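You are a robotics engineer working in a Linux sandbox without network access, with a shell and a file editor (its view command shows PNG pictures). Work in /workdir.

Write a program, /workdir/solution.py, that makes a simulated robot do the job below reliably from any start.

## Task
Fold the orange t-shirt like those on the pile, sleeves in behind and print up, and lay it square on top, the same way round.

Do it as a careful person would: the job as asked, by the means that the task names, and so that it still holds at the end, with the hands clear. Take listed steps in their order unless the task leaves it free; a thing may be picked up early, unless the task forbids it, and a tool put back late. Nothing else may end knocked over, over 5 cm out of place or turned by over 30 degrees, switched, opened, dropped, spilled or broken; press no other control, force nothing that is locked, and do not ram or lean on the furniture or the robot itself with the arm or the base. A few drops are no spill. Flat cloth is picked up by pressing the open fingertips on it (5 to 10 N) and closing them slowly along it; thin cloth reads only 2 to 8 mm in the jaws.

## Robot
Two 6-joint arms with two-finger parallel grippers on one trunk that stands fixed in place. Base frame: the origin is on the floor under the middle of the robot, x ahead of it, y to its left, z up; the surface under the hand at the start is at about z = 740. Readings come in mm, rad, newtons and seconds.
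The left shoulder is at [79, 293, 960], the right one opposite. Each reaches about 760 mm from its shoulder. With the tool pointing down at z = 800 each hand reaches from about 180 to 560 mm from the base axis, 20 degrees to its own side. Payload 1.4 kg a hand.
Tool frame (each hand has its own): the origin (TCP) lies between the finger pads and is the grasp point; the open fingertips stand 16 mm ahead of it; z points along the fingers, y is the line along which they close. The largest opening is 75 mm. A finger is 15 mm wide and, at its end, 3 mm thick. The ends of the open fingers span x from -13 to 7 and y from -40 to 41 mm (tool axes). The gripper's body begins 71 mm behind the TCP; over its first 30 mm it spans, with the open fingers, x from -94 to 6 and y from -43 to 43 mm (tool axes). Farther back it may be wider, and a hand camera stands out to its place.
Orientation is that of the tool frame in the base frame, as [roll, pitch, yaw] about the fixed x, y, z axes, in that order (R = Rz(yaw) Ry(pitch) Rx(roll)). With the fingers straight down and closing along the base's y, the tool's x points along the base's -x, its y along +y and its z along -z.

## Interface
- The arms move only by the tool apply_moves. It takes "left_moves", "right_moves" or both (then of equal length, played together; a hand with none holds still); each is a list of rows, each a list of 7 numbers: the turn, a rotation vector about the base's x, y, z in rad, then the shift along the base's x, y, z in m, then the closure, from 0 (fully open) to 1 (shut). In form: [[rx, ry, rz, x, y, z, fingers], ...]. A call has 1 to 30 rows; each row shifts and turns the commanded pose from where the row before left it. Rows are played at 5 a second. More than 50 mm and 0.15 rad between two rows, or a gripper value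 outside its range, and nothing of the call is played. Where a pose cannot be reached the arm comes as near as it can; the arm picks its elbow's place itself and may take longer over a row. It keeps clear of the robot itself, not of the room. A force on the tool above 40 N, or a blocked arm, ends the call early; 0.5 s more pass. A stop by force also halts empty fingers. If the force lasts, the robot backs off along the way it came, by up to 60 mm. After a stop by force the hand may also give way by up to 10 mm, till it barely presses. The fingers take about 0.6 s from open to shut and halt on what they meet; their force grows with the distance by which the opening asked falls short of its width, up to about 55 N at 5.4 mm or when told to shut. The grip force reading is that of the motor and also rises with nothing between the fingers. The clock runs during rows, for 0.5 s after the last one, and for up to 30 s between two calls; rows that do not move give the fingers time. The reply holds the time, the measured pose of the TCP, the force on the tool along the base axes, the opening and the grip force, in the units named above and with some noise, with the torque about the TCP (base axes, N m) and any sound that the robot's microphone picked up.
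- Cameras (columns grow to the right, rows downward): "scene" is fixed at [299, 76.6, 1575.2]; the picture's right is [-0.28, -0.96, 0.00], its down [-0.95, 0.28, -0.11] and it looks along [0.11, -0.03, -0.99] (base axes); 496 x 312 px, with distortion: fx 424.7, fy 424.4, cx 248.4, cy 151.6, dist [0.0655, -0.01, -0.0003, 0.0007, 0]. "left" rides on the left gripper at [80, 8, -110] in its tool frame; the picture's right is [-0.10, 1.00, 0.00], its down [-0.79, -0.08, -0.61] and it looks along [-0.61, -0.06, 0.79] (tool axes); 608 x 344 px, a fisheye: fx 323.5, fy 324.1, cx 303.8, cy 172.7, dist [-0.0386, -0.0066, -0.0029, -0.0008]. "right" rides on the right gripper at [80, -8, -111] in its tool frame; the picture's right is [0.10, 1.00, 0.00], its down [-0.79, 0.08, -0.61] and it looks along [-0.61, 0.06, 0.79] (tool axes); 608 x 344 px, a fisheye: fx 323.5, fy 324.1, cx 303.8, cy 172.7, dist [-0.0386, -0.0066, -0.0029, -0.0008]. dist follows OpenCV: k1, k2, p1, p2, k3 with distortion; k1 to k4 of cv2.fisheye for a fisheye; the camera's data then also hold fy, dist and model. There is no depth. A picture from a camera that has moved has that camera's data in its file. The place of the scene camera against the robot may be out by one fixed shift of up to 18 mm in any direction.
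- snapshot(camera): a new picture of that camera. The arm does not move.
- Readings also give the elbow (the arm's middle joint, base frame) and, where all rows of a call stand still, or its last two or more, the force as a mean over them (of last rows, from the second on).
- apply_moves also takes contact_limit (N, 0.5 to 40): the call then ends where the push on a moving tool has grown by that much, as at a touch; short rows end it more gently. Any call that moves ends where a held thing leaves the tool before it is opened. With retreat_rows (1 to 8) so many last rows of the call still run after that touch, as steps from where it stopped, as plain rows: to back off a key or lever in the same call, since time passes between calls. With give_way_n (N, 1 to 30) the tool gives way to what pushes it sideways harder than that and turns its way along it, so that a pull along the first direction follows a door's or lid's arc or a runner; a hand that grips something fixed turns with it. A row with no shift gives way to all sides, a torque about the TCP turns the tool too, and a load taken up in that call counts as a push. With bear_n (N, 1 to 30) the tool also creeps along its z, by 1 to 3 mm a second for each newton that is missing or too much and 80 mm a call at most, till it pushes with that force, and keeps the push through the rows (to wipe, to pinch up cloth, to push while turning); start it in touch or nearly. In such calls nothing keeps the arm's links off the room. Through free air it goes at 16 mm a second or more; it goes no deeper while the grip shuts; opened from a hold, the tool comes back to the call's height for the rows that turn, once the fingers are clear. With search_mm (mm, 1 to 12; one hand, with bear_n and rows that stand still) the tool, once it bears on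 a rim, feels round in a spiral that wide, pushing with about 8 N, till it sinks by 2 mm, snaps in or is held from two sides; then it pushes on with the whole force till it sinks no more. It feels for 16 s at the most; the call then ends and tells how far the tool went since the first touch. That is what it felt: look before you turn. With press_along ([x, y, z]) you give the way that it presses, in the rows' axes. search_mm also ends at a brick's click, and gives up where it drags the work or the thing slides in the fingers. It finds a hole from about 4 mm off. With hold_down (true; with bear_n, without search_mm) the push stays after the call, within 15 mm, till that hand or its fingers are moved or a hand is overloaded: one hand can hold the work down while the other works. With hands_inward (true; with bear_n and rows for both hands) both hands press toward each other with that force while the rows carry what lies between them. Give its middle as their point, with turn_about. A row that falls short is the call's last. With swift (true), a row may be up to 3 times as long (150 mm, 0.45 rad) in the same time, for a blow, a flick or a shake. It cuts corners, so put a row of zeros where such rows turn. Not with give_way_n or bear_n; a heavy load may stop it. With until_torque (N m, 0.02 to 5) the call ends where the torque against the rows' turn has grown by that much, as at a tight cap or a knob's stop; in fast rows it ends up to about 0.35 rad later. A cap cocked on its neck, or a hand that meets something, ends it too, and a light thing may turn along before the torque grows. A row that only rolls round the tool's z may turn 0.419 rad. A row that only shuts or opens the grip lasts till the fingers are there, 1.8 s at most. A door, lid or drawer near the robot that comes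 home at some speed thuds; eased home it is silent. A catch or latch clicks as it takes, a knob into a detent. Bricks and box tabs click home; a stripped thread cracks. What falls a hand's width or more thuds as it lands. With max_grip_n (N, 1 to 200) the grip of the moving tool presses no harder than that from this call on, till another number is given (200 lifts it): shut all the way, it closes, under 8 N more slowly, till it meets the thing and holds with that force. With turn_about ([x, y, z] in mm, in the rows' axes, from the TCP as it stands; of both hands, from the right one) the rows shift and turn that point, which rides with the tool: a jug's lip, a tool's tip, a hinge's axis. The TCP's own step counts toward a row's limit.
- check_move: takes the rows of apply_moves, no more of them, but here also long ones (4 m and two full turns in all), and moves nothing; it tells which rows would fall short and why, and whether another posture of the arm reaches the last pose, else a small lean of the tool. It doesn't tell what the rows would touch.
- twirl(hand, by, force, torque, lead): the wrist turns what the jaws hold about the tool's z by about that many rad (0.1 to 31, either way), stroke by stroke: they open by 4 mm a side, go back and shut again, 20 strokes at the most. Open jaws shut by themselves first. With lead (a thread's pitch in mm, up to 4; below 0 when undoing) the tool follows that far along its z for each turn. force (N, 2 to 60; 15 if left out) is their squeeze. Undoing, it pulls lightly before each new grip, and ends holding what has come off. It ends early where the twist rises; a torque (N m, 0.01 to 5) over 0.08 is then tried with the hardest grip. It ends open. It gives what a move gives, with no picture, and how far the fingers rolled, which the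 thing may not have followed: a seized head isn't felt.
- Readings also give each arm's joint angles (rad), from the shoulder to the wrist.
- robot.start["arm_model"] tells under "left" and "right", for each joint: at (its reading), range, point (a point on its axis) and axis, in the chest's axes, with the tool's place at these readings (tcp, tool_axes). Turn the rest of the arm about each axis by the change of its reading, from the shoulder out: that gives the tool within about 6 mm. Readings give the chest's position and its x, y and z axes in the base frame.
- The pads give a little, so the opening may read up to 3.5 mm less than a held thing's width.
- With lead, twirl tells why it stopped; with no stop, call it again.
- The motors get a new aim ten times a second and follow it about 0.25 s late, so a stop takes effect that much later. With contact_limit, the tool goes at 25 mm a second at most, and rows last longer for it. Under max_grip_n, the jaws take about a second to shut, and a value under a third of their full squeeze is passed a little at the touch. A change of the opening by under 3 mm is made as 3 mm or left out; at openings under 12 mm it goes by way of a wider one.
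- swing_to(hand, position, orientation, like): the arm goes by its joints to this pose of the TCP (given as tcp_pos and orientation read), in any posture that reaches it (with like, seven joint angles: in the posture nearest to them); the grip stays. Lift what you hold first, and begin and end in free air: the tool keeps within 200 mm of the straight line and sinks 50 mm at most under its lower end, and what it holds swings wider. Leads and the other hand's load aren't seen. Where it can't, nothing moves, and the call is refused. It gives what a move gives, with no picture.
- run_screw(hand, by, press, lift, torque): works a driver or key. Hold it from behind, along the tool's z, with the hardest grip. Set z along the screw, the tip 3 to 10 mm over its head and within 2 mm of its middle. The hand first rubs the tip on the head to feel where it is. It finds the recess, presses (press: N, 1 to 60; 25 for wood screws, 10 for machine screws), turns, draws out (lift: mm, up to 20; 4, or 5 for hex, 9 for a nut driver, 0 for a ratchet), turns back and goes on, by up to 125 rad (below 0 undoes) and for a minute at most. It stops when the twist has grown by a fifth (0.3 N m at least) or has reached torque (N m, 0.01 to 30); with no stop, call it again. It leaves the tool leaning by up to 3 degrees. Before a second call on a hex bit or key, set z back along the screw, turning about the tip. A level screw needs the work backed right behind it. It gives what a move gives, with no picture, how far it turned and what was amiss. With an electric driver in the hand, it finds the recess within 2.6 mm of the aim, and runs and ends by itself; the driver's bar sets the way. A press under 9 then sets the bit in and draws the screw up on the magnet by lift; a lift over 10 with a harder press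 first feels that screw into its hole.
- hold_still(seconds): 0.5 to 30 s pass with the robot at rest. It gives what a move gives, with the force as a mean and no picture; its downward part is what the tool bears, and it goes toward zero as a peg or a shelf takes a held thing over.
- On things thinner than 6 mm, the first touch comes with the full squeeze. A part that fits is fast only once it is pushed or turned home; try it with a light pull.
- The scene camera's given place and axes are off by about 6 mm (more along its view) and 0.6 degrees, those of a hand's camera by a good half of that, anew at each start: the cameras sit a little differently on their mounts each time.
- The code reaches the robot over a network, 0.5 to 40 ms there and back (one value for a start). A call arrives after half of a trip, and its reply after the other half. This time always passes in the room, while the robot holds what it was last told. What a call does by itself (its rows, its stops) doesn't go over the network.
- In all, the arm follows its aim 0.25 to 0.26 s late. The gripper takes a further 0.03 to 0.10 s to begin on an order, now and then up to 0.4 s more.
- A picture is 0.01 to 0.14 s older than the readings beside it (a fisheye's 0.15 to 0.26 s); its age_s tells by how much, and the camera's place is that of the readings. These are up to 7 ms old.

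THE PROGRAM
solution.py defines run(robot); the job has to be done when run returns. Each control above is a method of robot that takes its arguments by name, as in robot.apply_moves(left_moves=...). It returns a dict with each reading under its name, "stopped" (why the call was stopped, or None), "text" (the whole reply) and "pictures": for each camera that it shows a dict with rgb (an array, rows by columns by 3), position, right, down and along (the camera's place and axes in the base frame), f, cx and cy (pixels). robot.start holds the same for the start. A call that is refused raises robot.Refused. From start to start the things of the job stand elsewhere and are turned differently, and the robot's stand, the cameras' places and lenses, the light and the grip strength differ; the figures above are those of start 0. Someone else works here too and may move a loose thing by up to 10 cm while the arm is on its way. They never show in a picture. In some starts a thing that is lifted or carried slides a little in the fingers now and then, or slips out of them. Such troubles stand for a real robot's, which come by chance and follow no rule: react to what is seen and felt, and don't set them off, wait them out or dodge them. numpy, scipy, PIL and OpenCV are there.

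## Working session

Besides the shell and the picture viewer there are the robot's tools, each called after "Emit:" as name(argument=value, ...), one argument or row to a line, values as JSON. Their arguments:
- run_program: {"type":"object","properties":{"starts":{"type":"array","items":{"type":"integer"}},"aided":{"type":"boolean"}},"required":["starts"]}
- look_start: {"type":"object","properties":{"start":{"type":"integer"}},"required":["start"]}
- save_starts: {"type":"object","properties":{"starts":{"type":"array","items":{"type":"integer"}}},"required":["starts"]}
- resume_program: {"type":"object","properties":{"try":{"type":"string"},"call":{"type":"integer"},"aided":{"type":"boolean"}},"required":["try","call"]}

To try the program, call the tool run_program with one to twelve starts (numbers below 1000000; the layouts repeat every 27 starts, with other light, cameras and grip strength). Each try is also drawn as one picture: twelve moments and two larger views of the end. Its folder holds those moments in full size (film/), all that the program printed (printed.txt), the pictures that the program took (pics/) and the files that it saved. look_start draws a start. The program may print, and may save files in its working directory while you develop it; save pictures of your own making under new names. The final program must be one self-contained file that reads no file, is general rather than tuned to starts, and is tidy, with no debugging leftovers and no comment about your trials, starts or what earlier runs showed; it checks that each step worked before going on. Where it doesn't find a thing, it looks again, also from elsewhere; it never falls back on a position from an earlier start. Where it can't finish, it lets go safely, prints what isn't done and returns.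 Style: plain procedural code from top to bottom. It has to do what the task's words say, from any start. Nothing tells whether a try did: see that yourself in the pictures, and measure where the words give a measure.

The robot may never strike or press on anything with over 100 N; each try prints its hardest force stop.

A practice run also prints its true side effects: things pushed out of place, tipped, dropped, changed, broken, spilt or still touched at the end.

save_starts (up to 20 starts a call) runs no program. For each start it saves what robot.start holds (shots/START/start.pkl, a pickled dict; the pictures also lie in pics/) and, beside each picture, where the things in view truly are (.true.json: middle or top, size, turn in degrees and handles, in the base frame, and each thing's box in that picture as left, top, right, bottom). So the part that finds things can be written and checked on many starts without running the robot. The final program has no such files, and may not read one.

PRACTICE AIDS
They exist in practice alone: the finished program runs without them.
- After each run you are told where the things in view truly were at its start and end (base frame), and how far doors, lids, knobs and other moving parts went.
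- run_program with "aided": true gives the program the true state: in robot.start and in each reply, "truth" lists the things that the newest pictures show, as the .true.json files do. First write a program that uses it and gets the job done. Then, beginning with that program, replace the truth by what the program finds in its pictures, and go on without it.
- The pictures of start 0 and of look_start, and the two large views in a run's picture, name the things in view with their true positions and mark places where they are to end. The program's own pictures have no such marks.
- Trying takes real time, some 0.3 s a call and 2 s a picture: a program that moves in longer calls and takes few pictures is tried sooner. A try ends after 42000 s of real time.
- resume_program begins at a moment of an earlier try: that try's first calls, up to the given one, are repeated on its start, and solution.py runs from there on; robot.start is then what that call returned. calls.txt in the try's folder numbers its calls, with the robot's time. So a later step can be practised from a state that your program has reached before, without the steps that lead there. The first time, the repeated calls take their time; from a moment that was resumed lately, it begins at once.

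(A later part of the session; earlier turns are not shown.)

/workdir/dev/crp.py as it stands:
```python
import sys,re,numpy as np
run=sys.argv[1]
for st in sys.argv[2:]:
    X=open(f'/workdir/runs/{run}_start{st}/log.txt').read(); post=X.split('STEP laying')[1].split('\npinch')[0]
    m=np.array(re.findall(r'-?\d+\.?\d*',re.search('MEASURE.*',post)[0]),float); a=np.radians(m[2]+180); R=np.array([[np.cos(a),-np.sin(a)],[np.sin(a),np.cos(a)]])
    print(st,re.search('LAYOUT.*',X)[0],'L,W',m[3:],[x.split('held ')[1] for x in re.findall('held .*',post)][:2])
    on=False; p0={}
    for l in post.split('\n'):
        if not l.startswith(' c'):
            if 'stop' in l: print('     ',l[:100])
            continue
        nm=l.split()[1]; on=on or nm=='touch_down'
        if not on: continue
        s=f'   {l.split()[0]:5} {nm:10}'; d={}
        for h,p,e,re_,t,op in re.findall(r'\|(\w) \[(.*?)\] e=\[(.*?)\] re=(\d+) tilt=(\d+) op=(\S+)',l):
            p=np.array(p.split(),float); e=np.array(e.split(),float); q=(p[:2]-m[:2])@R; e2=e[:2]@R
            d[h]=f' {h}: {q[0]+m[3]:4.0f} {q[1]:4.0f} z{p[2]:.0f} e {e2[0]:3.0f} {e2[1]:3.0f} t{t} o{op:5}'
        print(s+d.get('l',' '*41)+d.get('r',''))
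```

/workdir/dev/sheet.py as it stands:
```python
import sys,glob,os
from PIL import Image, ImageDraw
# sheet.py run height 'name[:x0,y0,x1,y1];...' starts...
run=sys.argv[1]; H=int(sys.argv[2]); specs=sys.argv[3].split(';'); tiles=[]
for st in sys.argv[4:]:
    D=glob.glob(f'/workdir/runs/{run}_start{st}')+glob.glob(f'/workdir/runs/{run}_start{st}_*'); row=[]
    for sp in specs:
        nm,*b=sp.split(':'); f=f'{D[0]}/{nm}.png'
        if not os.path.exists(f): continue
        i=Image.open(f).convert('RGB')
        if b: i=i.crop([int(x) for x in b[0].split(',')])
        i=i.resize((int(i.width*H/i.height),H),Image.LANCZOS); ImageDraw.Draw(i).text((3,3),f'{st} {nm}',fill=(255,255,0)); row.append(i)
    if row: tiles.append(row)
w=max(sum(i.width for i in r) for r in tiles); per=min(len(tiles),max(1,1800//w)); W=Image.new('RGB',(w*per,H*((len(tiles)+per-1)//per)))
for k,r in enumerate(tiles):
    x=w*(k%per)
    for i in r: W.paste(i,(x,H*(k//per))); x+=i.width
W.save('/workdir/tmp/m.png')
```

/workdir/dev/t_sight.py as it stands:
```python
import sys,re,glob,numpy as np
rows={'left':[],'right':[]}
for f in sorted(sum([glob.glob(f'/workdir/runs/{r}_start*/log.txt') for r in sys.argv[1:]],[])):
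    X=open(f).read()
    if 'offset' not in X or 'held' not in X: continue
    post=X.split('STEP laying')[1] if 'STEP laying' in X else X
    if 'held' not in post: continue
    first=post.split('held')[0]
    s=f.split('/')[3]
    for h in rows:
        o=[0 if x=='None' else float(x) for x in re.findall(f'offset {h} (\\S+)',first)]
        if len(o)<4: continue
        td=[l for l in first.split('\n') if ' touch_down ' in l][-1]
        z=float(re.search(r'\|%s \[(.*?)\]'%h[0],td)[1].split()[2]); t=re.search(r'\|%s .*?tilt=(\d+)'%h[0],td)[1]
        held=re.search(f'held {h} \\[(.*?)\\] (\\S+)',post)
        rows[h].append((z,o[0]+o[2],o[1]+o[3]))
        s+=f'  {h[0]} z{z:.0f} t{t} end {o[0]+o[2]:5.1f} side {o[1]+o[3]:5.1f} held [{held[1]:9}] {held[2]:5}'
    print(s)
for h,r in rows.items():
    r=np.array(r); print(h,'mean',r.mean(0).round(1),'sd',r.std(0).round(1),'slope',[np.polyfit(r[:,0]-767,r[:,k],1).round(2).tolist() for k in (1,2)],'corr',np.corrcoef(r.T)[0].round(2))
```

Emit:
run_program(
  starts=[461,462,463,464,465,467,468,471,490,492,494,634],
  aided=true,
)

```text
start 461: the program ran to its end; ended at 325 s after 274 calls; force stops 0; side effects: none; picture: runs/050_start461/film.png
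truly, at the start (base frame, mm): orange t-shirt middle [508.0, 68.0, 742.0], its own corners (two of the hem, then the upper outer ends) [[314.0, -141.0, 742.0], [248.0, 185.0, 742.0], [570.0, 339.0, 743.0], [671.0, -156.0, 743.0]], the middle of its top edge [707.0, 109.0, 742.0], 100% lying open
truly, at the end (base frame, mm): orange t-shirt middle [487.0, -421.0, 793.0], its own corners (two of the hem, then the upper outer ends) [[585.0, -352.0, 787.0], [569.0, -494.0, 787.0], [489.0, -381.0, 787.0], [504.0, -445.0, 791.0]], the middle of its top edge [595.0, -434.0, 787.0], 28% lying open; folded orange t-shirt middle [480.0, -417.0, 771.0], turned -98.0 degrees; folded orange t-shirt middle [490.0, -423.0, 750.0], turned -98.0 degrees
The shirt lies folded on the pile.

start 462: the program ran to its end; ended at 362 s after 308 calls; force stops 0; side effects: none; picture: runs/050_start462/film.png
truly, at the start (base frame, mm): orange t-shirt middle [475.0, -42.0, 742.0], its own corners (two of the hem, then the upper outer ends) [[223.0, -175.0, 742.0], [268.0, 155.0, 742.0], [623.0, 193.0, 743.0], [554.0, -307.0, 743.0]], the middle of its top edge [676.0, -69.0, 742.0], 100% lying open; folded orange t-shirt middle [448.0, -455.0, 771.0], turned -102.0 degrees; folded orange t-shirt middle [458.0, -456.0, 750.0], turned -105.0 degrees
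truly, at the end (base frame, mm): orange t-shirt middle [432.0, -456.0, 795.0], its own corners (two of the hem, then the upper outer ends) [[511.0, -427.0, 787.0], [482.0, -516.0, 787.0], [473.0, -421.0, 799.0], [441.0, -488.0, 795.0]], the middle of its top edge [554.0, -467.0, 783.0], 28% lying open; folded orange t-shirt middle [443.0, -462.0, 771.0], turned -104.0 degrees; folded orange t-shirt middle [452.0, -467.0, 750.0], turned -105.0 degrees
The shirt lies folded on the pile.

start 463: the program ran to its end; ended at 320 s after 265 calls; force stops 0; side effects: none; picture: runs/050_start463/film.png
truly, at the start (base frame, mm): orange t-shirt middle [440.0, 63.0, 742.0], its own corners (two of the hem, then the upper outer ends) [[203.0, -96.0, 742.0], [214.0, 237.0, 742.0], [563.0, 312.0, 743.0], [547.0, -193.0, 743.0]], the middle of its top edge [643.0, 57.0, 742.0], 100% lying open; folded orange t-shirt middle [333.0, -307.0, 771.0], turned -114.0 degrees; folded orange t-shirt middle [342.0, -303.0, 750.0], turned -117.0 degrees
truly, at the end (base frame, mm): orange t-shirt middle [315.0, -304.0, 793.0], its own corners (two of the hem, then the upper outer ends) [[440.0, -270.0, 788.0], [374.0, -386.0, 786.0], [348.0, -292.0, 786.0], [306.0, -330.0, 791.0]], the middle of its top edge [410.0, -350.0, 789.0], 29% lying open; folded orange t-shirt middle [320.0, -302.0, 771.0], turned -118.0 degrees; folded orange t-shirt middle [326.0, -303.0, 750.0], turned -118.0 degrees
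The shirt lies folded on the pile.

start 464: the program ran to its end; ended at 375 s after 292 calls; force stops 0; side effects: none; picture: runs/050_start464/film.png
truly, at the start (base frame, mm): orange t-shirt middle [528.0, -52.0, 742.0], its own corners (two of the hem, then the upper outer ends) [[305.0, -229.0, 742.0], [289.0, 104.0, 742.0], [631.0, 206.0, 743.0], [655.0, -298.0, 743.0]], the middle of its top edge [731.0, -42.0, 742.0], 100% lying open; folded orange t-shirt middle [410.0, -559.0, 771.0], turned -75.0 degrees; folded orange t-shirt middle [420.0, -547.0, 750.0], turned -78.0 degrees
truly, at the end (base frame, mm): orange t-shirt middle [382.0, -566.0, 794.0], its own corners (two of the hem, then the upper outer ends) [[462.0, -474.0, 788.0], [499.0, -598.0, 788.0], [387.0, -549.0, 786.0], [377.0, -585.0, 795.0]], the middle of its top edge [481.0, -535.0, 801.0], 27% lying open; folded orange t-shirt middle [395.0, -558.0, 771.0], turned -77.0 degrees; folded orange t-shirt middle [407.0, -550.0, 750.0], turned -78.0 degrees
The shirt lies folded on the pile.

start 465: the program ran to its end; ended at 365 s after 300 calls; force stops 0; side effects: none; picture: runs/050_start465/film.png
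truly, at the start (base frame, mm): orange t-shirt middle [473.0, 43.0, 742.0], its own corners (two of the hem, then the upper outer ends) [[268.0, -156.0, 742.0], [220.0, 174.0, 742.0], [550.0, 309.0, 743.0], [624.0, -190.0, 743.0]], the middle of its top edge [674.0, 73.0, 742.0], 100% lying open; folded orange t-shirt middle [395.0, -462.0, 771.0], turned -58.0 degrees; folded orange t-shirt middle [401.0, -457.0, 750.0], turned -61.0 degrees
truly, at the end (base frame, mm): orange t-shirt middle [375.0, -481.0, 794.0], its own corners (two of the hem, then the upper outer ends) [[432.0, -382.0, 788.0], [496.0, -500.0, 788.0], [373.0, -451.0, 787.0], [390.0, -494.0, 791.0]], the middle of its top edge [466.0, -438.0, 797.0], 29% lying open; folded orange t-shirt middle [382.0, -467.0, 771.0], turned -60.0 degrees; folded orange t-shirt middle [389.0, -467.0, 750.0], turned -61.0 degrees
The shirt lies folded on the pile.

start 467: the program ran to its end; ended at 357 s after 289 calls; force stops 1, the hardest at 40 N; side effects: none; picture: runs/050_start467/film.png
truly, at the start (base frame, mm): orange t-shirt middle [449.0, 44.0, 742.0], its own corners (two of the hem, then the upper outer ends) [[194.0, -84.0, 742.0], [246.0, 245.0, 742.0], [602.0, 276.0, 743.0], [523.0, -223.0, 743.0]], the middle of its top edge [649.0, 13.0, 742.0], 100% lying open; folded orange t-shirt middle [354.0, -437.0, 771.0], turned -69.0 degrees; folded orange t-shirt middle [362.0, -428.0, 750.0], turned -72.0 degrees
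truly, at the end (base frame, mm): orange t-shirt middle [330.0, -449.0, 794.0], its own corners (two of the hem, then the upper outer ends) [[387.0, -341.0, 789.0], [431.0, -481.0, 786.0], [322.0, -413.0, 787.0], [346.0, -480.0, 792.0]], the middle of its top edge [434.0, -412.0, 784.0], 28% lying open; folded orange t-shirt middle [335.0, -447.0, 771.0], turned -73.0 degrees; folded orange t-shirt middle [344.0, -445.0, 750.0], turned -72.0 degrees
While pushing the pile: a move was stopped (stopped in row 7 (right hand): the force on the tool passed its limit at 40 N (the readings are from after the stop); the commanded pose is now the measured one)
The shirt lies folded on the pile.

start 468: the program ran to its end; ended at 318 s after 258 calls; force stops 0; side effects: none; picture: runs/050_start468/film.png
truly, at the start (base frame, mm): orange t-shirt middle [486.0, 3.0, 742.0], its own corners (two of the hem, then the upper outer ends) [[311.0, -223.0, 742.0], [217.0, 97.0, 742.0], [524.0, 277.0, 743.0], [668.0, -207.0, 743.0]], the middle of its top edge [680.0, 60.0, 742.0], 100% lying open; folded orange t-shirt middle [433.0, -415.0, 771.0], turned -73.0 degrees; folded orange t-shirt middle [442.0, -404.0, 750.0], turned -76.0 degrees
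truly, at the end (base frame, mm): orange t-shirt middle [397.0, -429.0, 793.0], its own corners (two of the hem, then the upper outer ends) [[475.0, -323.0, 789.0], [525.0, -475.0, 788.0], [399.0, -397.0, 787.0], [403.0, -445.0, 791.0]], the middle of its top edge [494.0, -398.0, 788.0], 29% lying open; folded orange t-shirt middle [416.0, -429.0, 771.0], turned -76.0 degrees; folded orange t-shirt middle [425.0, -421.0, 750.0], turned -76.0 degrees
The shirt lies folded on the pile.

start 471: the program ran to its end; ended at 400 s after 331 calls; force stops 0; side effects: none; picture: runs/050_start471/film.png
truly, at the start (base frame, mm): orange t-shirt middle [496.0, 42.0, 742.0], its own corners (two of the hem, then the upper outer ends) [[236.0, -74.0, 742.0], [303.0, 252.0, 742.0], [659.0, 266.0, 743.0], [557.0, -228.0, 743.0]], the middle of its top edge [695.0, 1.0, 742.0], 100% lying open; folded orange t-shirt middle [501.0, -375.0, 771.0], turned -96.0 degrees; folded orange t-shirt middle [511.0, -378.0, 750.0], turned -99.0 degrees
truly, at the end (base frame, mm): orange t-shirt middle [450.0, -346.0, 792.0], its own corners (two of the hem, then the upper outer ends) [[571.0, -313.0, 788.0], [570.0, -456.0, 787.0], [398.0, -328.0, 743.0], [457.0, -401.0, 806.0]], the middle of its top edge [468.0, -310.0, 836.0], 29% lying open; folded orange t-shirt middle [503.0, -379.0, 771.0], turned -97.0 degrees; folded orange t-shirt middle [512.0, -384.0, 750.0], turned -98.0 degrees
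Trouble in putting the pile back: the pile was not found
Trouble in leaving the shirt square on the pile: its print does not show
Trouble in leaving the shirt square on the pile: its print does not show
Trouble in leaving the shirt square on the pile: its print does not show
Not done: leaving the shirt square on the pile

start 490: the program ran to its end; ended at 320 s after 266 calls; force stops 0; side effects: none; picture: runs/050_start490/film.png
truly, at the start (base frame, mm): orange t-shirt middle [440.0, 63.0, 742.0], its own corners (two of the hem, then the upper outer ends) [[203.0, -96.0, 742.0], [214.0, 237.0, 742.0], [563.0, 312.0, 743.0], [547.0, -193.0, 743.0]], the middle of its top edge [643.0, 57.0, 742.0], 100% lying open; folded orange t-shirt middle [333.0, -307.0, 771.0], turned -114.0 degrees; folded orange t-shirt middle [342.0, -303.0, 750.0], turned -117.0 degrees
truly, at the end (base frame, mm): orange t-shirt middle [319.0, -305.0, 793.0], its own corners (two of the hem, then the upper outer ends) [[442.0, -273.0, 789.0], [362.0, -402.0, 787.0], [354.0, -289.0, 786.0], [319.0, -343.0, 791.0]], the middle of its top edge [412.0, -364.0, 784.0], 29% lying open; folded orange t-shirt middle [322.0, -299.0, 771.0], turned -118.0 degrees; folded orange t-shirt middle [327.0, -299.0, 750.0], turned -119.0 degrees
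The shirt lies folded on the pile.

start 492: the program ran to its end; ended at 345 s after 285 calls; force stops 0; side effects: none; picture: runs/050_start492/film.png
truly, at the start (base frame, mm): orange t-shirt middle [473.0, 43.0, 742.0], its own corners (two of the hem, then the upper outer ends) [[268.0, -156.0, 742.0], [220.0, 174.0, 742.0], [550.0, 309.0, 743.0], [624.0, -190.0, 743.0]], the middle of its top edge [674.0, 73.0, 742.0], 100% lying open; folded orange t-shirt middle [395.0, -462.0, 771.0], turned -58.0 degrees; folded orange t-shirt middle [401.0, -457.0, 750.0], turned -61.0 degrees
truly, at the end (base frame, mm): orange t-shirt middle [393.0, -464.0, 793.0], its own corners (two of the hem, then the upper outer ends) [[421.0, -358.0, 787.0], [475.0, -458.0, 787.0], [401.0, -416.0, 787.0], [430.0, -474.0, 791.0]], the middle of its top edge [490.0, -404.0, 777.0], 29% lying open; folded orange t-shirt middle [392.0, -475.0, 771.0], turned -60.0 degrees; folded orange t-shirt middle [395.0, -467.0, 750.0], turned -61.0 degrees
The shirt lies folded on the pile.

start 494: the program ran to its end; ended at 313 s after 255 calls; force stops 0; side effects: none; picture: runs/050_start494/film.png
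truly, at the start (base frame, mm): orange t-shirt middle [449.0, 44.0, 742.0], its own corners (two of the hem, then the upper outer ends) [[194.0, -84.0, 742.0], [246.0, 245.0, 742.0], [602.0, 275.0, 743.0], [523.0, -223.0, 743.0]], the middle of its top edge [649.0, 12.0, 742.0], 100% lying open; folded orange t-shirt middle [354.0, -437.0, 771.0], turned -69.0 degrees; folded orange t-shirt middle [362.0, -428.0, 750.0], turned -72.0 degrees
truly, at the end (base frame, mm): orange t-shirt middle [350.0, -442.0, 793.0], its own corners (two of the hem, then the upper outer ends) [[398.0, -346.0, 786.0], [420.0, -487.0, 787.0], [350.0, -416.0, 786.0], [381.0, -465.0, 791.0]], the middle of its top edge [457.0, -395.0, 777.0], 30% lying open; folded orange t-shirt middle [348.0, -441.0, 771.0], turned -73.0 degrees
The shirt lies folded on the pile.

start 634: the program ran to its end; ended at 326 s after 265 calls; force stops 0; side effects: none; picture: runs/050_start634/film.png
truly, at the start (base frame, mm): orange t-shirt middle [438.0, -129.0, 742.0], its own corners (two of the hem, then the upper outer ends) [[251.0, -344.0, 742.0], [175.0, -19.0, 742.0], [492.0, 143.0, 743.0], [607.0, -348.0, 743.0]], the middle of its top edge [635.0, -82.0, 742.0], 100% lying open; folded orange t-shirt middle [382.0, -509.0, 771.0], turned -82.0 degrees; folded orange t-shirt middle [394.0, -499.0, 750.0], turned -85.0 degrees
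truly, at the end (base frame, mm): orange t-shirt middle [348.0, -512.0, 793.0], its own corners (two of the hem, then the upper outer ends) [[445.0, -431.0, 788.0], [453.0, -578.0, 788.0], [349.0, -462.0, 788.0], [351.0, -543.0, 791.0]], the middle of its top edge [452.0, -500.0, 789.0], 28% lying open; folded orange t-shirt middle [369.0, -514.0, 771.0], turned -84.0 degrees; folded orange t-shirt middle [379.0, -510.0, 750.0], turned -85.0 degrees
The shirt lies folded on the pile.
```

```bash
cd /workdir/dev; python3 sheet.py 050 225 'turned:0,0,400,400;trial;laid;final' 461 462 463 464 465 467 468 471 490 492 494 634; grep -H -E "RESULT|TROUBLE" ../runs/050*/log.txt | cut -c9-260; python3 t_sight2.py 050; python3 t_sight.py 050
```

```text
050_start461/log.txt:RESULT corners [[24, 86], [32, -104], [229, -85], [217, 102]] own [[210, 78], [213, -64], [119, 37], [142, -25]] neck [231.  -0.] top 816.0
050_start461/log.txt:RESULT corners [[32, -104], [228, -85], [216, 101], [24, 85]] own [[209, 79], [213, -64], [118, 37], [142, -24]] neck [231.  -1.] top 816.0
050_start462/log.txt:RESULT corners [[-1, 78], [12, -88], [222, -67], [209, 105]] own [[173, 50], [166, -44], [134, 46], [120, -26]] neck [222.  22.] top 818.0
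050_start462/log.txt:RESULT corners [[12, -88], [222, -67], [210, 104], [-2, 77]] own [[172, 50], [165, -43], [134, 47], [119, -26]] neck [223.  22.] top 816.0
050_start463/log.txt:RESULT corners [[18, 86], [19, -104], [220, -85], [204, 108]] own [[204, 88], [201, -49], [134, 22], [114, -32]] neck [216.   1.] top 815.0
050_start463/log.txt:RESULT corners [[18, -104], [220, -85], [206, 104], [17, 87]] own [[205, 85], [202, -49], [135, 22], [115, -31]] neck [216.  -0.] top 814.0
050_start464/log.txt:RESULT corners [[12, -97], [215, -84], [208, 92], [8, 92]] own [[198, 68], [206, -62], [109, 12], [92, -21]] neck [203.   4.] top 817.0
050_start464/log.txt:RESULT corners [[8, 87], [11, -99], [215, -85], [204, 92]] own [[199, 67], [207, -62], [109, 11], [91, -22]] neck [203.   3.] top 816.0
050_start465/log.txt:RESULT corners [[9, -104], [204, -103], [204, 88], [10, 85]] own [[201, 48], [198, -80], [115, 19], [109, -27]] neck [195. -15.] top 816.0
050_start465/log.txt:RESULT corners [[9, 83], [3, -104], [202, -106], [200, 89]] own [[200, 49], [197, -86], [115, 18], [108, -27]] neck [202. -17.] top 817.0
050_start467/log.txt:TROUBLE a move was stopped (stopped in row 7 (right hand): the force on the tool passed its limit at 40 N (the readings are from after the stop); the commanded pose is now the measured one)
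050_start467/log.txt:RESULT corners [[19, -102], [217, -89], [198, 109], [17, 88]] own [[193, 91], [197, -60], [113, 37], [117, -33]] neck [221.   9.] top 816.0
050_start467/log.txt:RESULT corners [[15, 88], [16, -102], [216, -89], [200, 105]] own [[195, 86], [196, -61], [112, 36], [115, -35]] neck [219.   5.] top 816.0
050_start468/log.txt:RESULT corners [[1, 99], [7, -101], [208, -89], [194, 110]] own [[197, 95], [209, -69], [106, 37], [99, -10]] neck [198.  16.] top 816.0
050_start468/log.txt:RESULT corners [[1, 97], [6, -104], [209, -92], [197, 105]] own [[197, 89], [209, -71], [106, 35], [98, -12]] neck [198.  11.] top 817.0
050_start471/log.txt:RESULT corners [[-72, 54], [-64, -34], [209, -78], [179, 105]] own [[173, 84], [191, -66], [-10, 4], [73, -26]] neck [77. 63.] top 848.0
050_start471/log.txt:TROUBLE the pile was not found
050_start471/log.txt:RESULT corners [[-42, -41], [207, -79], [180, 99], [-72, 57]] own [[174, 74], [190, -68], [4, 38], [72, -27]] neck [71. 64.] top 847.0
050_start471/log.txt:TROUBLE its print does not show
050_start471/log.txt:TROUBLE its print does not show
050_start471/log.txt:TROUBLE its print does not show
050_start490/log.txt:RESULT corners [[20, -102], [211, -96], [210, 100], [21, 87]] own [[207, 82], [200, -70], [138, 24], [133, -39]] neck [226. -10.] top 819.0
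050_start490/log.txt:RESULT corners [[15, -101], [208, -101], [211, 98], [21, 88]] own [[208, 79], [198, -72], [138, 24], [133, -40]] neck [224. -15.] top 819.0
050_start492/log.txt:RESULT corners [[18, 101], [28, -87], [232, -73], [224, 113]] own [[200, 91], [196, -26], [152, 47], [146, -17]] neck [234.  18.] top 816.0
050_start492/log.txt:RESULT corners [[20, 98], [27, -89], [233, -77], [225, 107]] own [[198, 87], [195, -27], [152, 47], [148, -18]] neck [235.  12.] top 813.0
050_start494/log.txt:RESULT corners [[13, 82], [33, -107], [235, -77], [217, 99]] own [[189, 76], [171, -64], [125, 23], [139, -32]] neck [232.  17.] top 815.0
050_start494/log.txt:RESULT corners [[12, 83], [28, -104], [233, -80], [213, 97]] own [[190, 76], [170, -65], [124, 23], [139, -33]] neck [232.  12.] top 816.0
050_start634/log.txt:RESULT corners [[3, -91], [203, -87], [203, 94], [4, 97]] own [[199, 76], [190, -72], [101, 54], [95, -25]] neck [199.  10.] top 815.0
050_start634/log.txt:RESULT corners [[3, 96], [-1, -93], [203, -88], [203, 93]] own [[199, 75], [191, -72], [100, 54], [94, -27]] neck [199.   5.] top 815.0
050_start461
050_start462
050_start463
050_start464
050_start465
050_start467
050_start468
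050_start471
050_start490
050_start492
050_start494
050_start634Traceback (most recent call last):
  File "/workdir/dev/t_sight2.py", line 21, in <module>
    ins=95-sd*pv[1]; sighted=-sd*hv[1]; meas=sighted-(o[1]+o[3])
                                                           ~^^^
IndexError: list index out of range
/workdir/dev/t_sight.py:20: RuntimeWarning: Mean of empty slice.
  r=np.array(r); print(h,'mean',r.mean(0).round(1),'sd',r.std(0).round(1),'slope',[np.polyfit(r[:,0]-767,r[:,k],1).round(2).tolist() for k in (1,2)],'corr',np.corrcoef(r.T)[0].round(2))
numpy/_core/_methods.py:144: RuntimeWarning: invalid value encountered in scalar divide
  ret = ret.dtype.type(ret / rcount)
numpy/_core/_methods.py:222: RuntimeWarning: Degrees of freedom <= 0 for slice
  ret = _var(a, axis=axis, dtype=dtype, out=out, ddof=ddof,
numpy/_core/_methods.py:180: RuntimeWarning: invalid value encountered in divide
  arrmean = um.true_divide(arrmean, div, out=arrmean,
numpy/_core/_methods.py:214: RuntimeWarning: invalid value encountered in scalar divide
  ret = ret.dtype.type(ret / rcount)
Traceback (most recent call last):
  File "/workdir/dev/t_sight.py", line 20, in <module>
    r=np.array(r); print(h,'mean',r.mean(0).round(1),'sd',r.std(0).round(1),'slope',[np.polyfit(r[:,0]-767,r[:,k],1).round(2).tolist() for k in (1,2)],'corr',np.corrcoef(r.T)[0].round(2))
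                                                                                                ~^^^^^
IndexError: too many indices for array: array is 1-dimensional, but 2 were indexed
```

View /workdir/tmp/m.png

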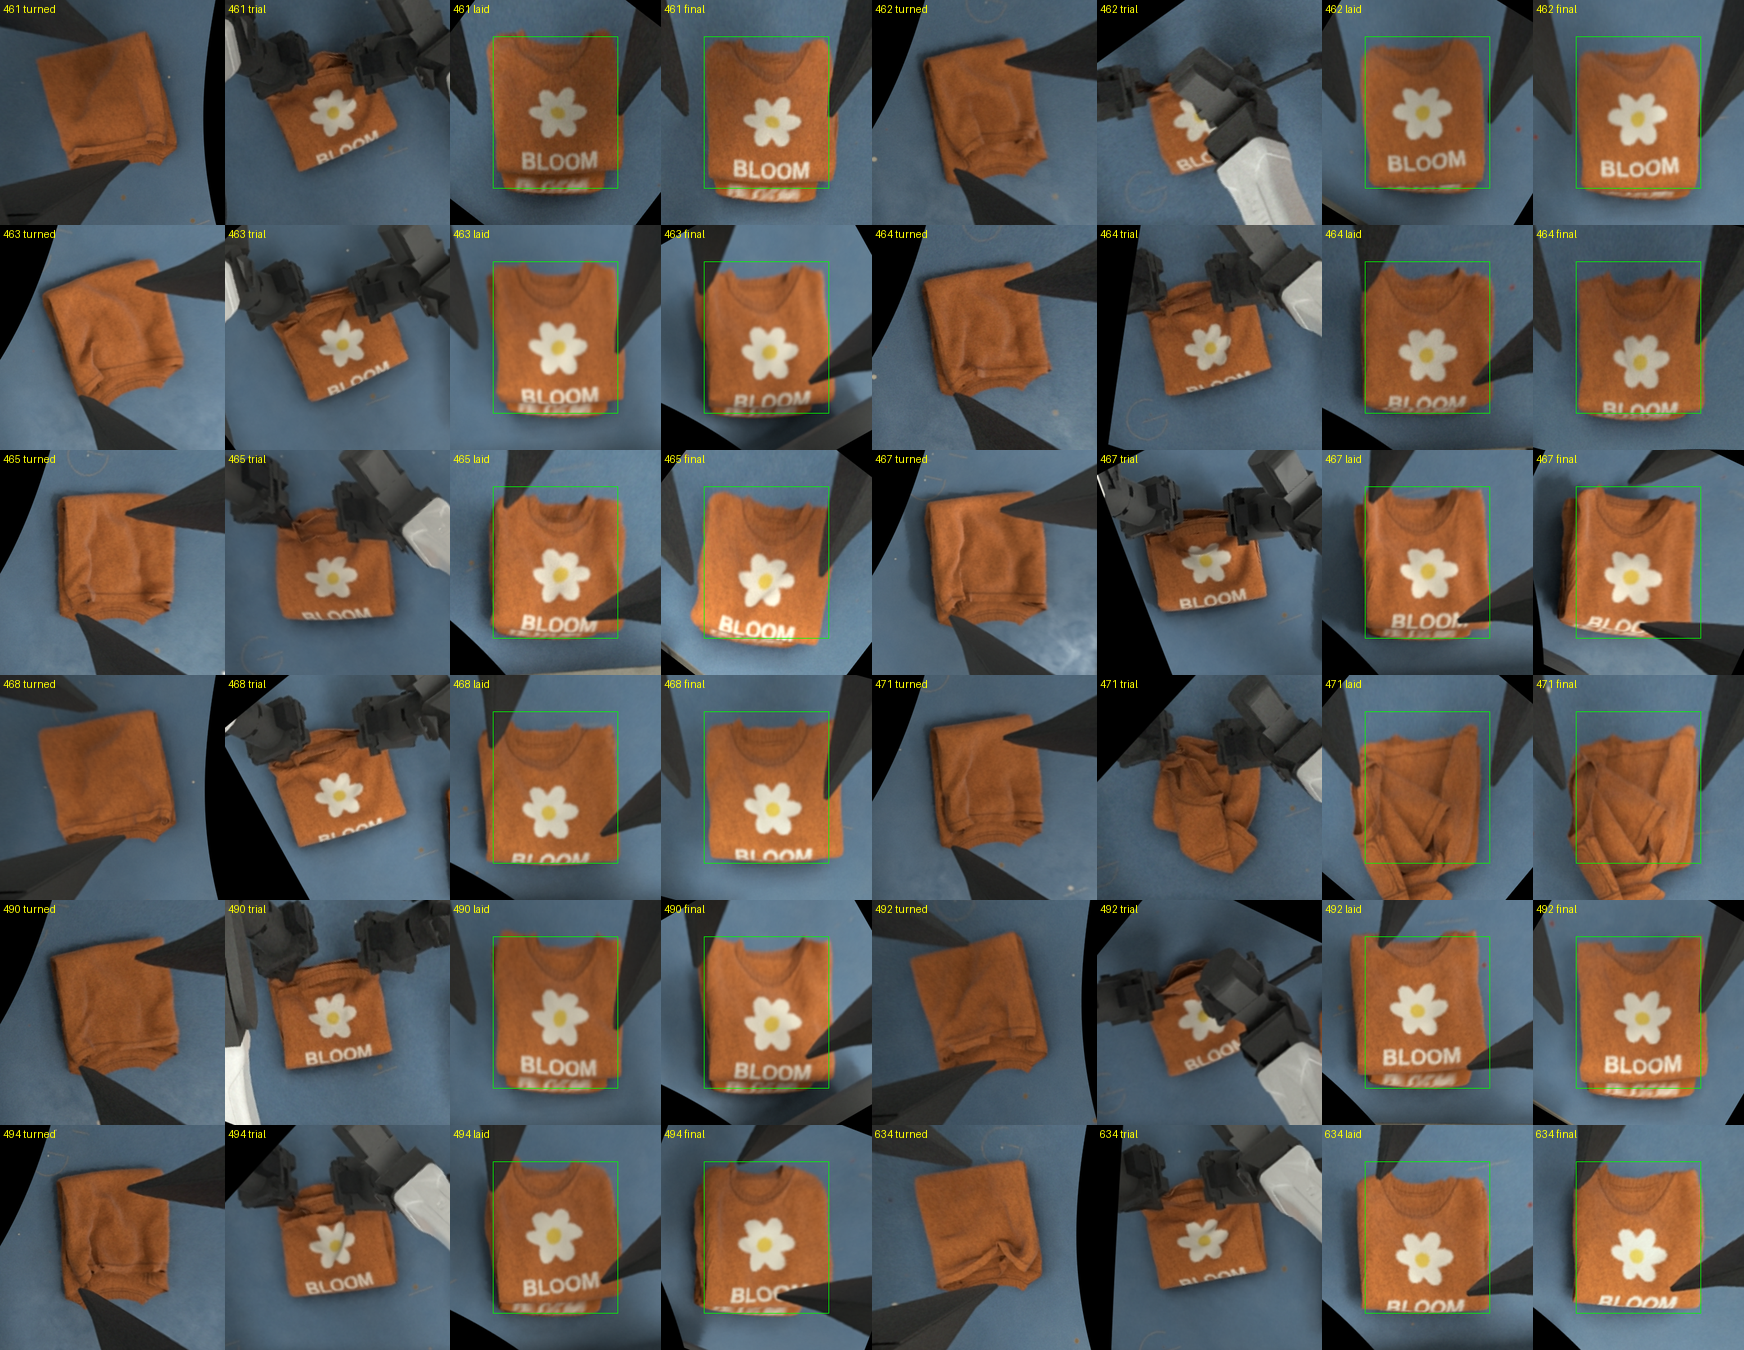

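```bash
cd /workdir/dev; for s in 461 462 463 464 465 467 468 471 490 492 494 634; do echo == $s $(sed -n '/STEP laying/,/KEEP hang/p' ../runs/050_start$s/log.txt | grep -E "offset|held|pinch (l|r)" | sed -E 's/ +/ /g; s/([0-9]\.[0-9])[0-9]+/\1/g; s/pinch (left|right) \[[^]]*\] \[[^]]*\]/pinch/; s/offset //; s/left/l/; s/right/r/'); done; python3 crp.py 050 471 | head -30; cat ext.py; python3 -c "
import cv2; a=cv2.imread('/workdir/runs/050_start471/seq.png'); b=cv2.imread('/workdir/runs/050_start468/seq.png'); print(a.shape,b.shape)
import numpy as np; cv2.imwrite('/workdir/tmp/m.png',np.vstack([a[:720],b[:480]]))"
```

```text
== 461 l -11.9 l 4.7e-14 r -6.1 r 7.5e-14 held l [ 73. -24.] 7.6 held r [67. 23.] 6.8 pinch [135. 52.] pinch [116. -84.]
== 462 l 3.7 l 2.6e-15 r None r None held l [ 75. -25.] 8.2 held r [63. 20.] 4.3 r None r None held l [ 76. -24.] 8.2 held r [68. 21.] 4.0 r None r None held l [ 77. -24.] 8.2 held r [76. 20.] 5.3 pinch [146. 63.] pinch [132. -76.]
== 463 l 1.7 l 1.9e-14 r -4.4 r 6.0e-14 held l [ 70. -24.] 7.8 held r [65. 23.] 8.4 pinch [153. 71.] pinch [142. -68.]
== 464 l -6.9 l 1.4e-14 r 8.7 r 0.2 held l [ 68. -26.] 8.4 held r [64. 21.] 8.5 pinch [147. 66.] pinch [140. -76.]
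== 465 l -18.1 l 3.0e-14 r 5.3 r -1.2e-13 held l [ 62. -26.] 7.6 held r [64. 24.] 5.3 pinch [163. 64.] pinch [158. -69.]
== 467 l -6.9 l -1.4e-14 r 3.8 r -4.8e-14 held l [ 69. -26.] 8.2 held r [69. 19.] 7.3 pinch [140. 63.] pinch [136. -77.]
== 468 l -4.8 l -8.1e-15 r -5.9 r 8.8e-15 held l [ 70. -24.] 8.2 held r [66. 22.] 8.2 pinch [146. 69.] pinch [135. -79.]
== 471 l 3.0 l 1.8e-14 r -6.6 r -5.4e-14 held l [ 70. -26.] 4.8 held r [63. 25.] 5.0 l 11.2 l 0.1 r 0.4 r 1.8e-14 held l [ 75. -25.] 8.1 held r [70. 24.] 6.2 pinch [127. 79.] pinch [162. -44.]
== 490 l -9.3 l -2.7e-14 r 9.4 r 0.1 held l [ 68. -26.] 7.3 held r [67. 20.] 8.4 pinch [147. 55.] pinch [142. -82.]
== 492 l -14.7 l 7.1e-15 r 3.6 r -1.9e-14 held l [ 72. -26.] 8.3 held r [64. 23.] 7.3 pinch [159. 66.] pinch [165. -68.]
== 494 l -18.9 l 7.9e-14 r 16.1 r 0.4 held l [ 60. -26.] 8.3 held r [65. 18.] 6.1 pinch [161. 64.] pinch [151. -65.]
== 634 l -10.9 l -3.7e-14 r -2.4 r 1.4e-14 held l [ 70. -26.] 8.0 held r [67. 21.] 8.5 pinch [129. 63.] pinch [125. -68.]
471 LAYOUT 12 0 L,W [221. 177.] ['left [ 70. -26.] 4.8', 'right [63. 25.] 5.0']
   c171  touch_down l:   -6   65 z771 e   2  -0 t64 o58.2  r:   11  -55 z781 e   4   3 t65 o56.8 
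   c172  touch_down l:   -5   64 z770 e   1  -0 t65 o58.2  r:   15  -52 z781 e   3   3 t67 o56.8 
   c175  creep      l:    8   64 z770 e  -1   0 t65 o58.0  r:   28  -51 z781 e  -1   2 t68 o56.8 
   c176  creep      l:   21   61 z770 e  -1  -1 t65 o58.0  r:   42  -53 z781 e   0   1 t68 o56.8 
   c177  creep      l:   35   60 z770 e  -0  -1 t65 o58.0  r:   57  -54 z781 e   1   1 t68 o56.8 
   c178  creep      l:   48   60 z770 e  -0  -1 t65 o58.0  r:   64  -55 z781 e   0   2 t69 o56.6 
   c181  clasp      l:   70   63 z750 e   8  -1 t66 o4.8   r:   77  -60 z762 e  -0  -1 t68 o5.0  
   c184  clasp      l:   71   63 z751 e   1   1 t66 o13.7  r:   79  -61 z763 e   3  -1 t68 o14.3 
   c185  clasp      l:  -19   65 z752 e  -3   1 t64 o14.0  r:    9  -62 z763 e   9  -2 t70 o14.0 
   c186  clasp      l:  -11   64 z824 e  -5   1 t63 o57.1  r:  -10  -74 z782 e -19 -14 t55 o57.1 
   c187  clasp      l:  -11   65 z809 e  -5   1 t61 o57.1  r:    2  -63 z807 e  -6  -2 t62 o57.1 
   c190  clasp      l:  -14   65 z784 e   4   0 t63 o57.1  r:   11  -56 z798 e   4   5 t65 o57.1 
   c191  touch_down l:  -15   64 z770 e  -1  -1 t64 o57.1  r:   12  -55 z786 e   1   1 t65 o56.8 
   c192  touch_down l:  -13   62 z770 e   2  -1 t65 o56.8  r:   17  -51 z784 e   4   3 t67 o56.8 
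   c195  creep      l:   -1   62 z770 e  -1  -1 t66 o56.8  r:   30  -50 z784 e   0   3 t68 o56.8 
   c196  creep      l:   13   60 z770 e  -0  -1 t66 o56.8  r:   45  -50 z784 e   1   3 t69 o56.8 
   c197  creep      l:   28   60 z769 e   1  -1 t66 o56.8  r:   60  -52 z784 e   1   2 t69 o56.8 
   c198  creep      l:   43   60 z769 e   1  -0 t66 o56.8  r:   70  -56 z784 e   0   1 t70 o56.8 
   c201  clasp      l:   63   64 z749 e   6   0 t66 o8.1   r:   83  -62 z762 e  -0  -2 t69 o6.2  
exec(open('offl.py').read()); import re,ast,os
run=sys.argv[1]; tiles=[]
for st in sys.argv[2:]:
    D=f'/workdir/runs/{run}_start{st}'; X=open(D+'/log.txt').read(); d=kept(run,st,'hang'); post=X.split('KEEP hang')[-1]
    P=[ast.literal_eval(l[4:]) for l in post.split('\n') if l.startswith('TOP')][-1]
    c=[int(x) for x in re.findall(r' c(\d+) look_at',post)][1]+2
    v=load(run,st,c); tp=np.r_[P['centre'][:2],P['yaw']+90]
    t=top_view(v,tp[:2]-200,(400,400),1,800); t=cv2.warpAffine(t,cv2.getRotationMatrix2D((200,200),-tp[2],1),(400,400))
    t=np.clip(255*(t/np.percentile(t[...,0],85)*.8)**.8,0,255).astype(np.uint8)
    cv2.rectangle(t,(200-95,200-115),(200+94,200+114),(0,255,0),1)
    for y in (200-90,200+89): cv2.line(t,(60,y),(340,y),(255,255,0),1)
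    t=cv2.resize(t[50:350,50:350][::-1,::-1,::-1],(450,450),interpolation=cv2.INTER_CUBIC); cv2.putText(t,st+str(within(tp,camera_pose(v)[0]).round()),(3,15),0,.6,(0,255,255),2); tiles.append(t)
tiles+=[tiles[0]*0]*(-len(tiles)%4)
cv2.imwrite('/workdir/tmp/m.png',np.vstack([np.hstack(tiles[k:k+4]) for k in range(0,len(tiles),4)]))
(1440, 1860, 3) (1200, 1860, 3)
```

View /workdir/tmp/m.png

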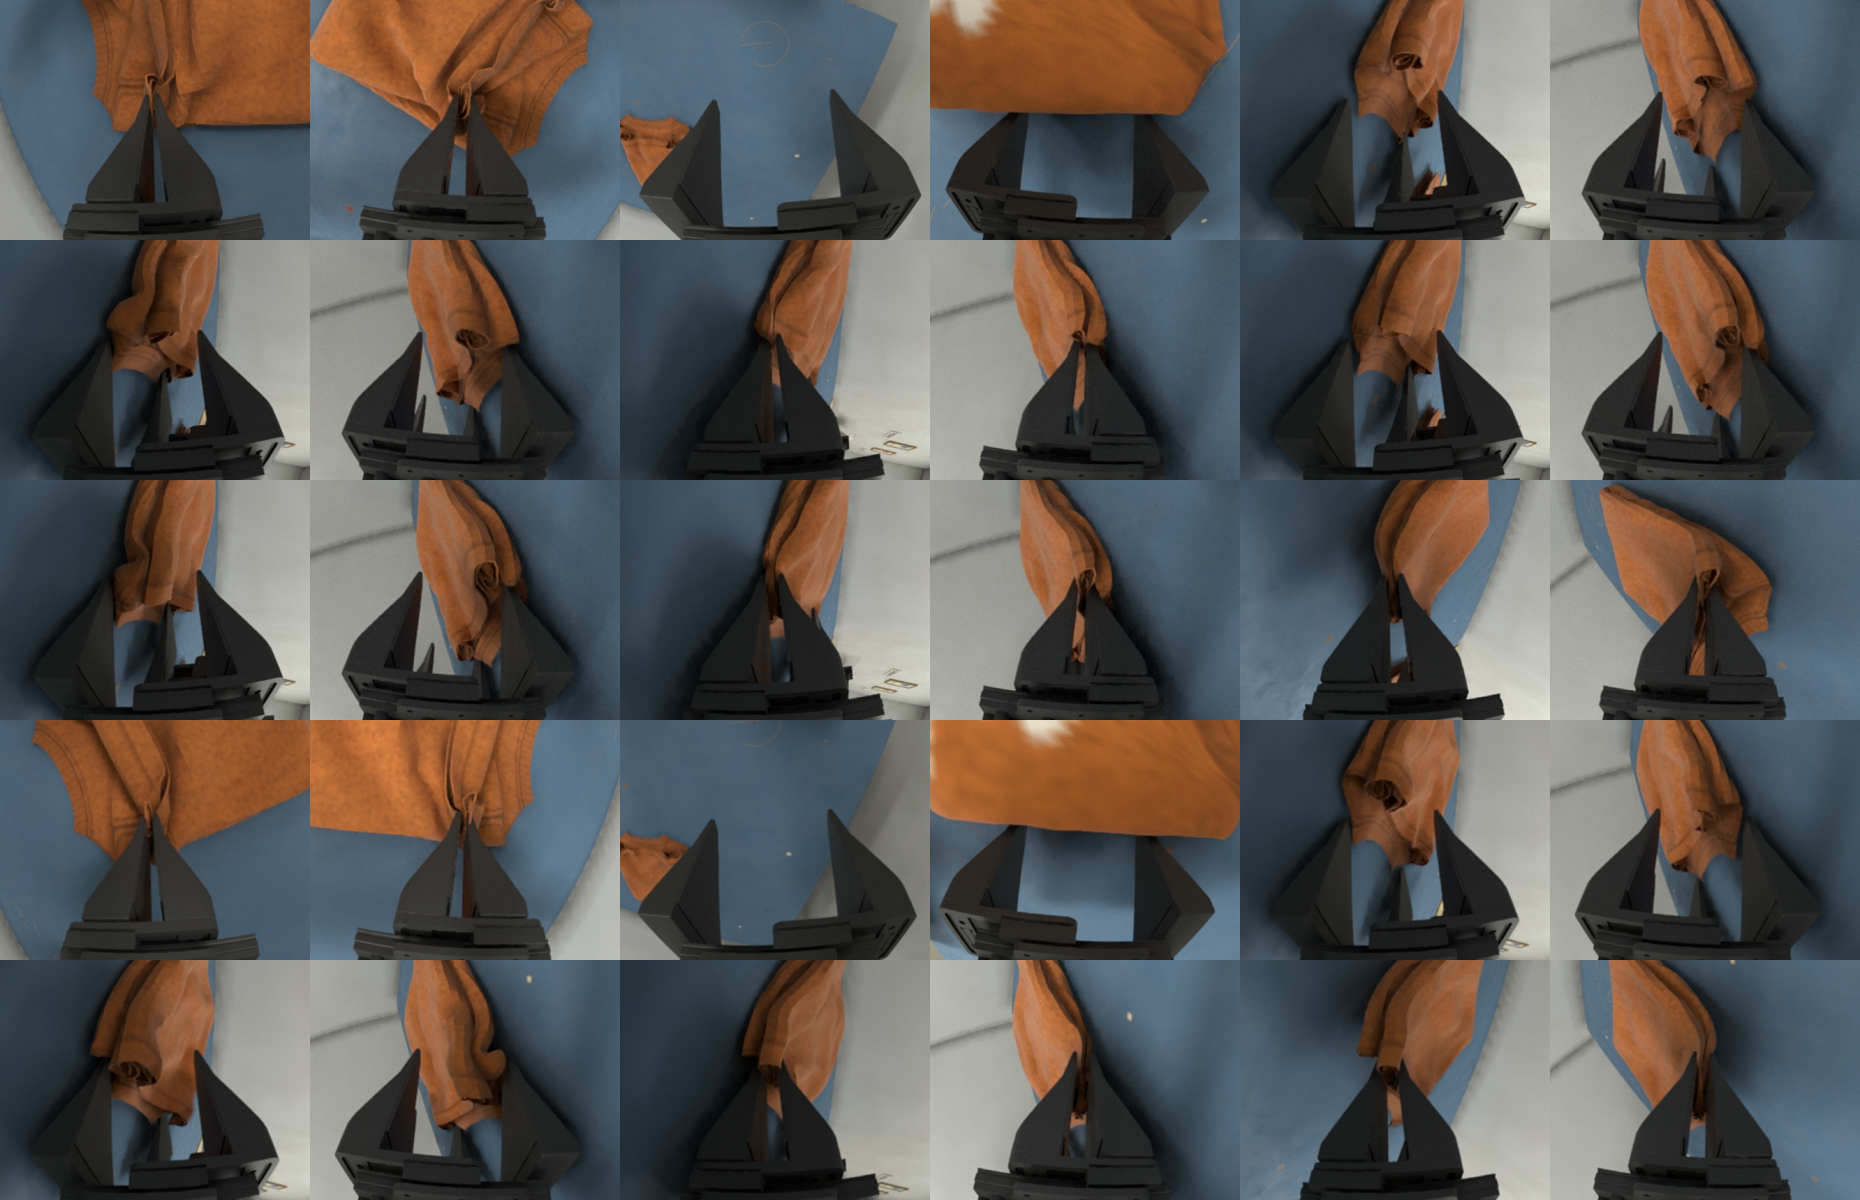

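```bash
cd /workdir/dev; for s in 461 462 463 464 465 467 468 471 490 492 494 634; do python3 crp.py 050 $s | awk 'NR==1{print} /touch_down/{t=$0} /creep/&&!d{print t; d=1} / clasp /&&!e{print; e=1}'; done; cat offl.py; ls ../runs/050_start471/pics | head -80 | tr '\n' ' '
```

```text
461 LAYOUT 2 0 L,W [213. 196.] ['left [ 73. -24.] 7.6', 'right [67. 23.] 6.8']
   c179  touch_down l:    9   63 z776 e   2  -0 t63 o58.3  r:    2  -69 z769 e   3   1 t65 o56.7 
   c188  clasp      l:   81   66 z756 e   3  -1 t64 o7.6   r:   71  -75 z750 e   3  -1 t66 o6.8  
462 LAYOUT 3 0 L,W [233. 177.] ['left [ 75. -25.] 8.2', 'right [63. 20.] 4.3']
   c173  touch_down l:   -7   62 z775 e   1  -0 t63 o56.8  r:    3  -67 z780 e   2   1 t65 o56.4 
   c183  clasp      l:   73   65 z756 e   9  -0 t64 o8.2   r:   69  -76 z758 e   3  -6 t65 o4.3  
463 LAYOUT 4 0 L,W [224. 185.] ['left [ 70. -24.] 7.8', 'right [65. 23.] 8.4']
   c172  touch_down l:   -7   69 z767 e   1  -1 t65 o56.8  r:   12  -65 z776 e   3   2 t65 o55.9 
   c181  clasp      l:   68   69 z749 e   8   0 t66 o7.8   r:   77  -71 z758 e   2  -1 t67 o8.4  
464 LAYOUT 5 0 L,W [217. 189.] ['left [ 68. -26.] 8.4', 'right [64. 21.] 8.5']
   c176  touch_down l:    3   68 z770 e   2  -0 t65 o56.5  r:    0  -69 z771 e   2   2 t65 o56.8 
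   c185  clasp      l:   75   67 z749 e   5  -1 t65 o8.4   r:   67  -78 z751 e   5  -7 t66 o8.5  
465 LAYOUT 6 0 L,W [226. 191.] ['left [ 62. -26.] 7.6', 'right [64. 24.] 5.3']
   c186  touch_down l:   31   74 z783 e   4   1 t67 o56.8  r:   11  -59 z776 e   4   4 t66 o56.4 
   c195  clasp      l:   85   70 z762 e  -2  -2 t67 o7.6   r:   72  -69 z756 e   1  -2 t68 o5.3  
467 LAYOUT 8 0 L,W [229. 189.] ['left [ 69. -26.] 8.2', 'right [69. 19.] 7.3']
   c192  touch_down l:    3   67 z774 e   1  -1 t62 o56.8  r:    2  -64 z775 e   2   2 t65 o56.8 
   c202  clasp      l:   74   68 z754 e   4  -2 t63 o8.2   r:   73  -76 z757 e   7  -7 t66 o7.3  
468 LAYOUT 9 0 L,W [213. 202.] ['left [ 70. -24.] 8.2', 'right [66. 22.] 8.2']
   c162  touch_down l:    1   70 z772 e   1  -0 t65 o56.8  r:    3  -71 z770 e   2   2 t64 o56.8 
   c171  clasp      l:   73   72 z752 e   5  -0 t65 o8.2   r:   74  -77 z751 e   4  -3 t66 o8.2  
471 LAYOUT 12 0 L,W [221. 177.] ['left [ 70. -26.] 4.8', 'right [63. 25.] 5.0']
   c172  touch_down l:   -5   64 z770 e   1  -0 t65 o58.2  r:   15  -52 z781 e   3   3 t67 o56.8 
   c181  clasp      l:   70   63 z750 e   8  -1 t66 o4.8   r:   77  -60 z762 e  -0  -1 t68 o5.0  
490 LAYOUT 4 0 L,W [227. 189.] ['left [ 68. -26.] 7.3', 'right [67. 20.] 8.4']
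   c172  touch_down l:    6   70 z771 e   3  -1 t65 o56.7  r:    2  -68 z775 e   2   2 t65 o56.8 
   c182  clasp      l:   74   69 z751 e   4  -2 t66 o7.3   r:   70  -73 z756 e   4  -5 t66 o8.4  
492 LAYOUT 6 0 L,W [225. 187.] ['left [ 72. -26.] 8.3', 'right [64. 23.] 7.3']
   c169  touch_down l:   14   65 z775 e   1  -0 t63 o56.7  r:  -10  -69 z764 e   1   2 t63 o56.9 
   c178  clasp      l:   88   65 z758 e   4   0 t64 o8.3   r:   59  -70 z744 e   4  -3 t65 o7.3  
494 LAYOUT 8 0 L,W [237. 180.] ['left [ 60. -26.] 8.3', 'right [65. 18.] 6.1']
   c159  touch_down l:   23   67 z781 e   7  -1 t65 o56.9  r:   -7  -53 z776 e   0   1 t64 o56.9 
   c169  clasp      l:   81   65 z760 e  -0  -1 t66 o8.3   r:   64  -64 z756 e   7  -9 t64 o6.1  
634 LAYOUT 13 0 L,W [210. 186.] ['left [ 70. -26.] 8.0', 'right [67. 21.] 8.5']
   c168  touch_down l:    4   62 z772 e   2  -0 t63 o56.5  r:    1  -62 z771 e   2   2 t65 o57.0 
   c177  clasp      l:   76   62 z754 e   4  -1 t64 o8.0   r:   71  -70 z751 e   6  -3 t66 o8.5  
import glob,json,numpy as np,cv2,sys,pickle
for f in ('devhead.py','core.py','grasp.py'): exec(open('/workdir/dev/'+f).read())
def log(*a): print(*a)
def load(run,st,call):
    D=(glob.glob(f'/workdir/runs/{run}_start{st}')+glob.glob(f'/workdir/runs/{run}_start{st}_*'))[0]
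    calls=[int(l.split()[0]) for l in open(D+'/calls.txt') if 'snapshot' in l]; pics=[p for p in sorted(glob.glob(D+'/pics/*.png')) if '/000_' not in p]
    calls=calls[len(calls)-len(pics):]; f=pics[calls.index(call) if call>0 else call]
    v=json.load(open(f[:-4]+'.json')); v['rgb']=cv2.imread(f)[...,::-1].copy(); v['camera']=cam=f[:-4].split('_')[-1]; state['tints']={cam:[]}; v['rgb']=balanced(cam,v['rgb']); v['axes']=np.array([v['right'],v['down'],v['along']]).T; v['position']=np.array(v['position'])
    px,o=cloth_edges(v['rgb']); v['edge'],v['next']=rays(v,px),rays(v,px+o[:,::-1]*[-1,1])
    if cam in SIDE:
        s=SIDE[cam]; M=np.array([[-.1*s,1,0],[-.79,-.08*s,-.61],[-.61,-.06*s,.79]]).T; U,_,V=np.linalg.svd(v['axes']@M.T); R=U@V
        v['posture']=joints(cam,v['position']-R@[80,8*s,-110]+R@TIP,R)
    return v
def kept(run,st,name='half'):
    D=(glob.glob(f'/workdir/runs/{run}_start{st}')+glob.glob(f'/workdir/runs/{run}_start{st}_*'))[0]
    d=pickle.load(open(f'{D}/{name}.pkl','rb')); state['error']=d['error']; return d
000_left.json 000_left.png 000_right.json 000_right.png 000_scene.json 000_scene.png 001_left.json 001_left.png 002_right.json 002_right.png 004_scene.json 004_scene.png 007_left.json 007_left.png 008_right.json 008_right.png 012_left.json 012_left.png 013_right.json 013_right.png 017_left.json 017_left.png 018_right.json 018_right.png 021_left.json 021_left.png 022_right.json 022_right.png 027_right.json 027_right.png 030_right.json 030_right.png 033_scene.json 033_scene.png 037_scene.json 037_scene.png 038_right.json 038_right.png 052_scene.json 052_scene.png 053_scene.json 053_scene.png 057_scene.json 057_scene.png 058_left.json 058_left.png 072_scene.json 072_scene.png 076_left.json 076_left.png 078_scene.json 078_scene.png 083_scene.json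 083_scene.png 084_left.json 084_left.png 085_right.json 085_right.png 096_left.json 096_left.png 097_right.json 097_right.png 104_left.json 104_left.png 107_scene.json 107_scene.png 120_left.json 120_left.png 122_scene.json 122_scene.png 135_left.json 135_left.png 137_scene.json 137_scene.png 140_right.json 140_right.png 143_right.json 143_right.png 146_right.json 146_right.png 
```

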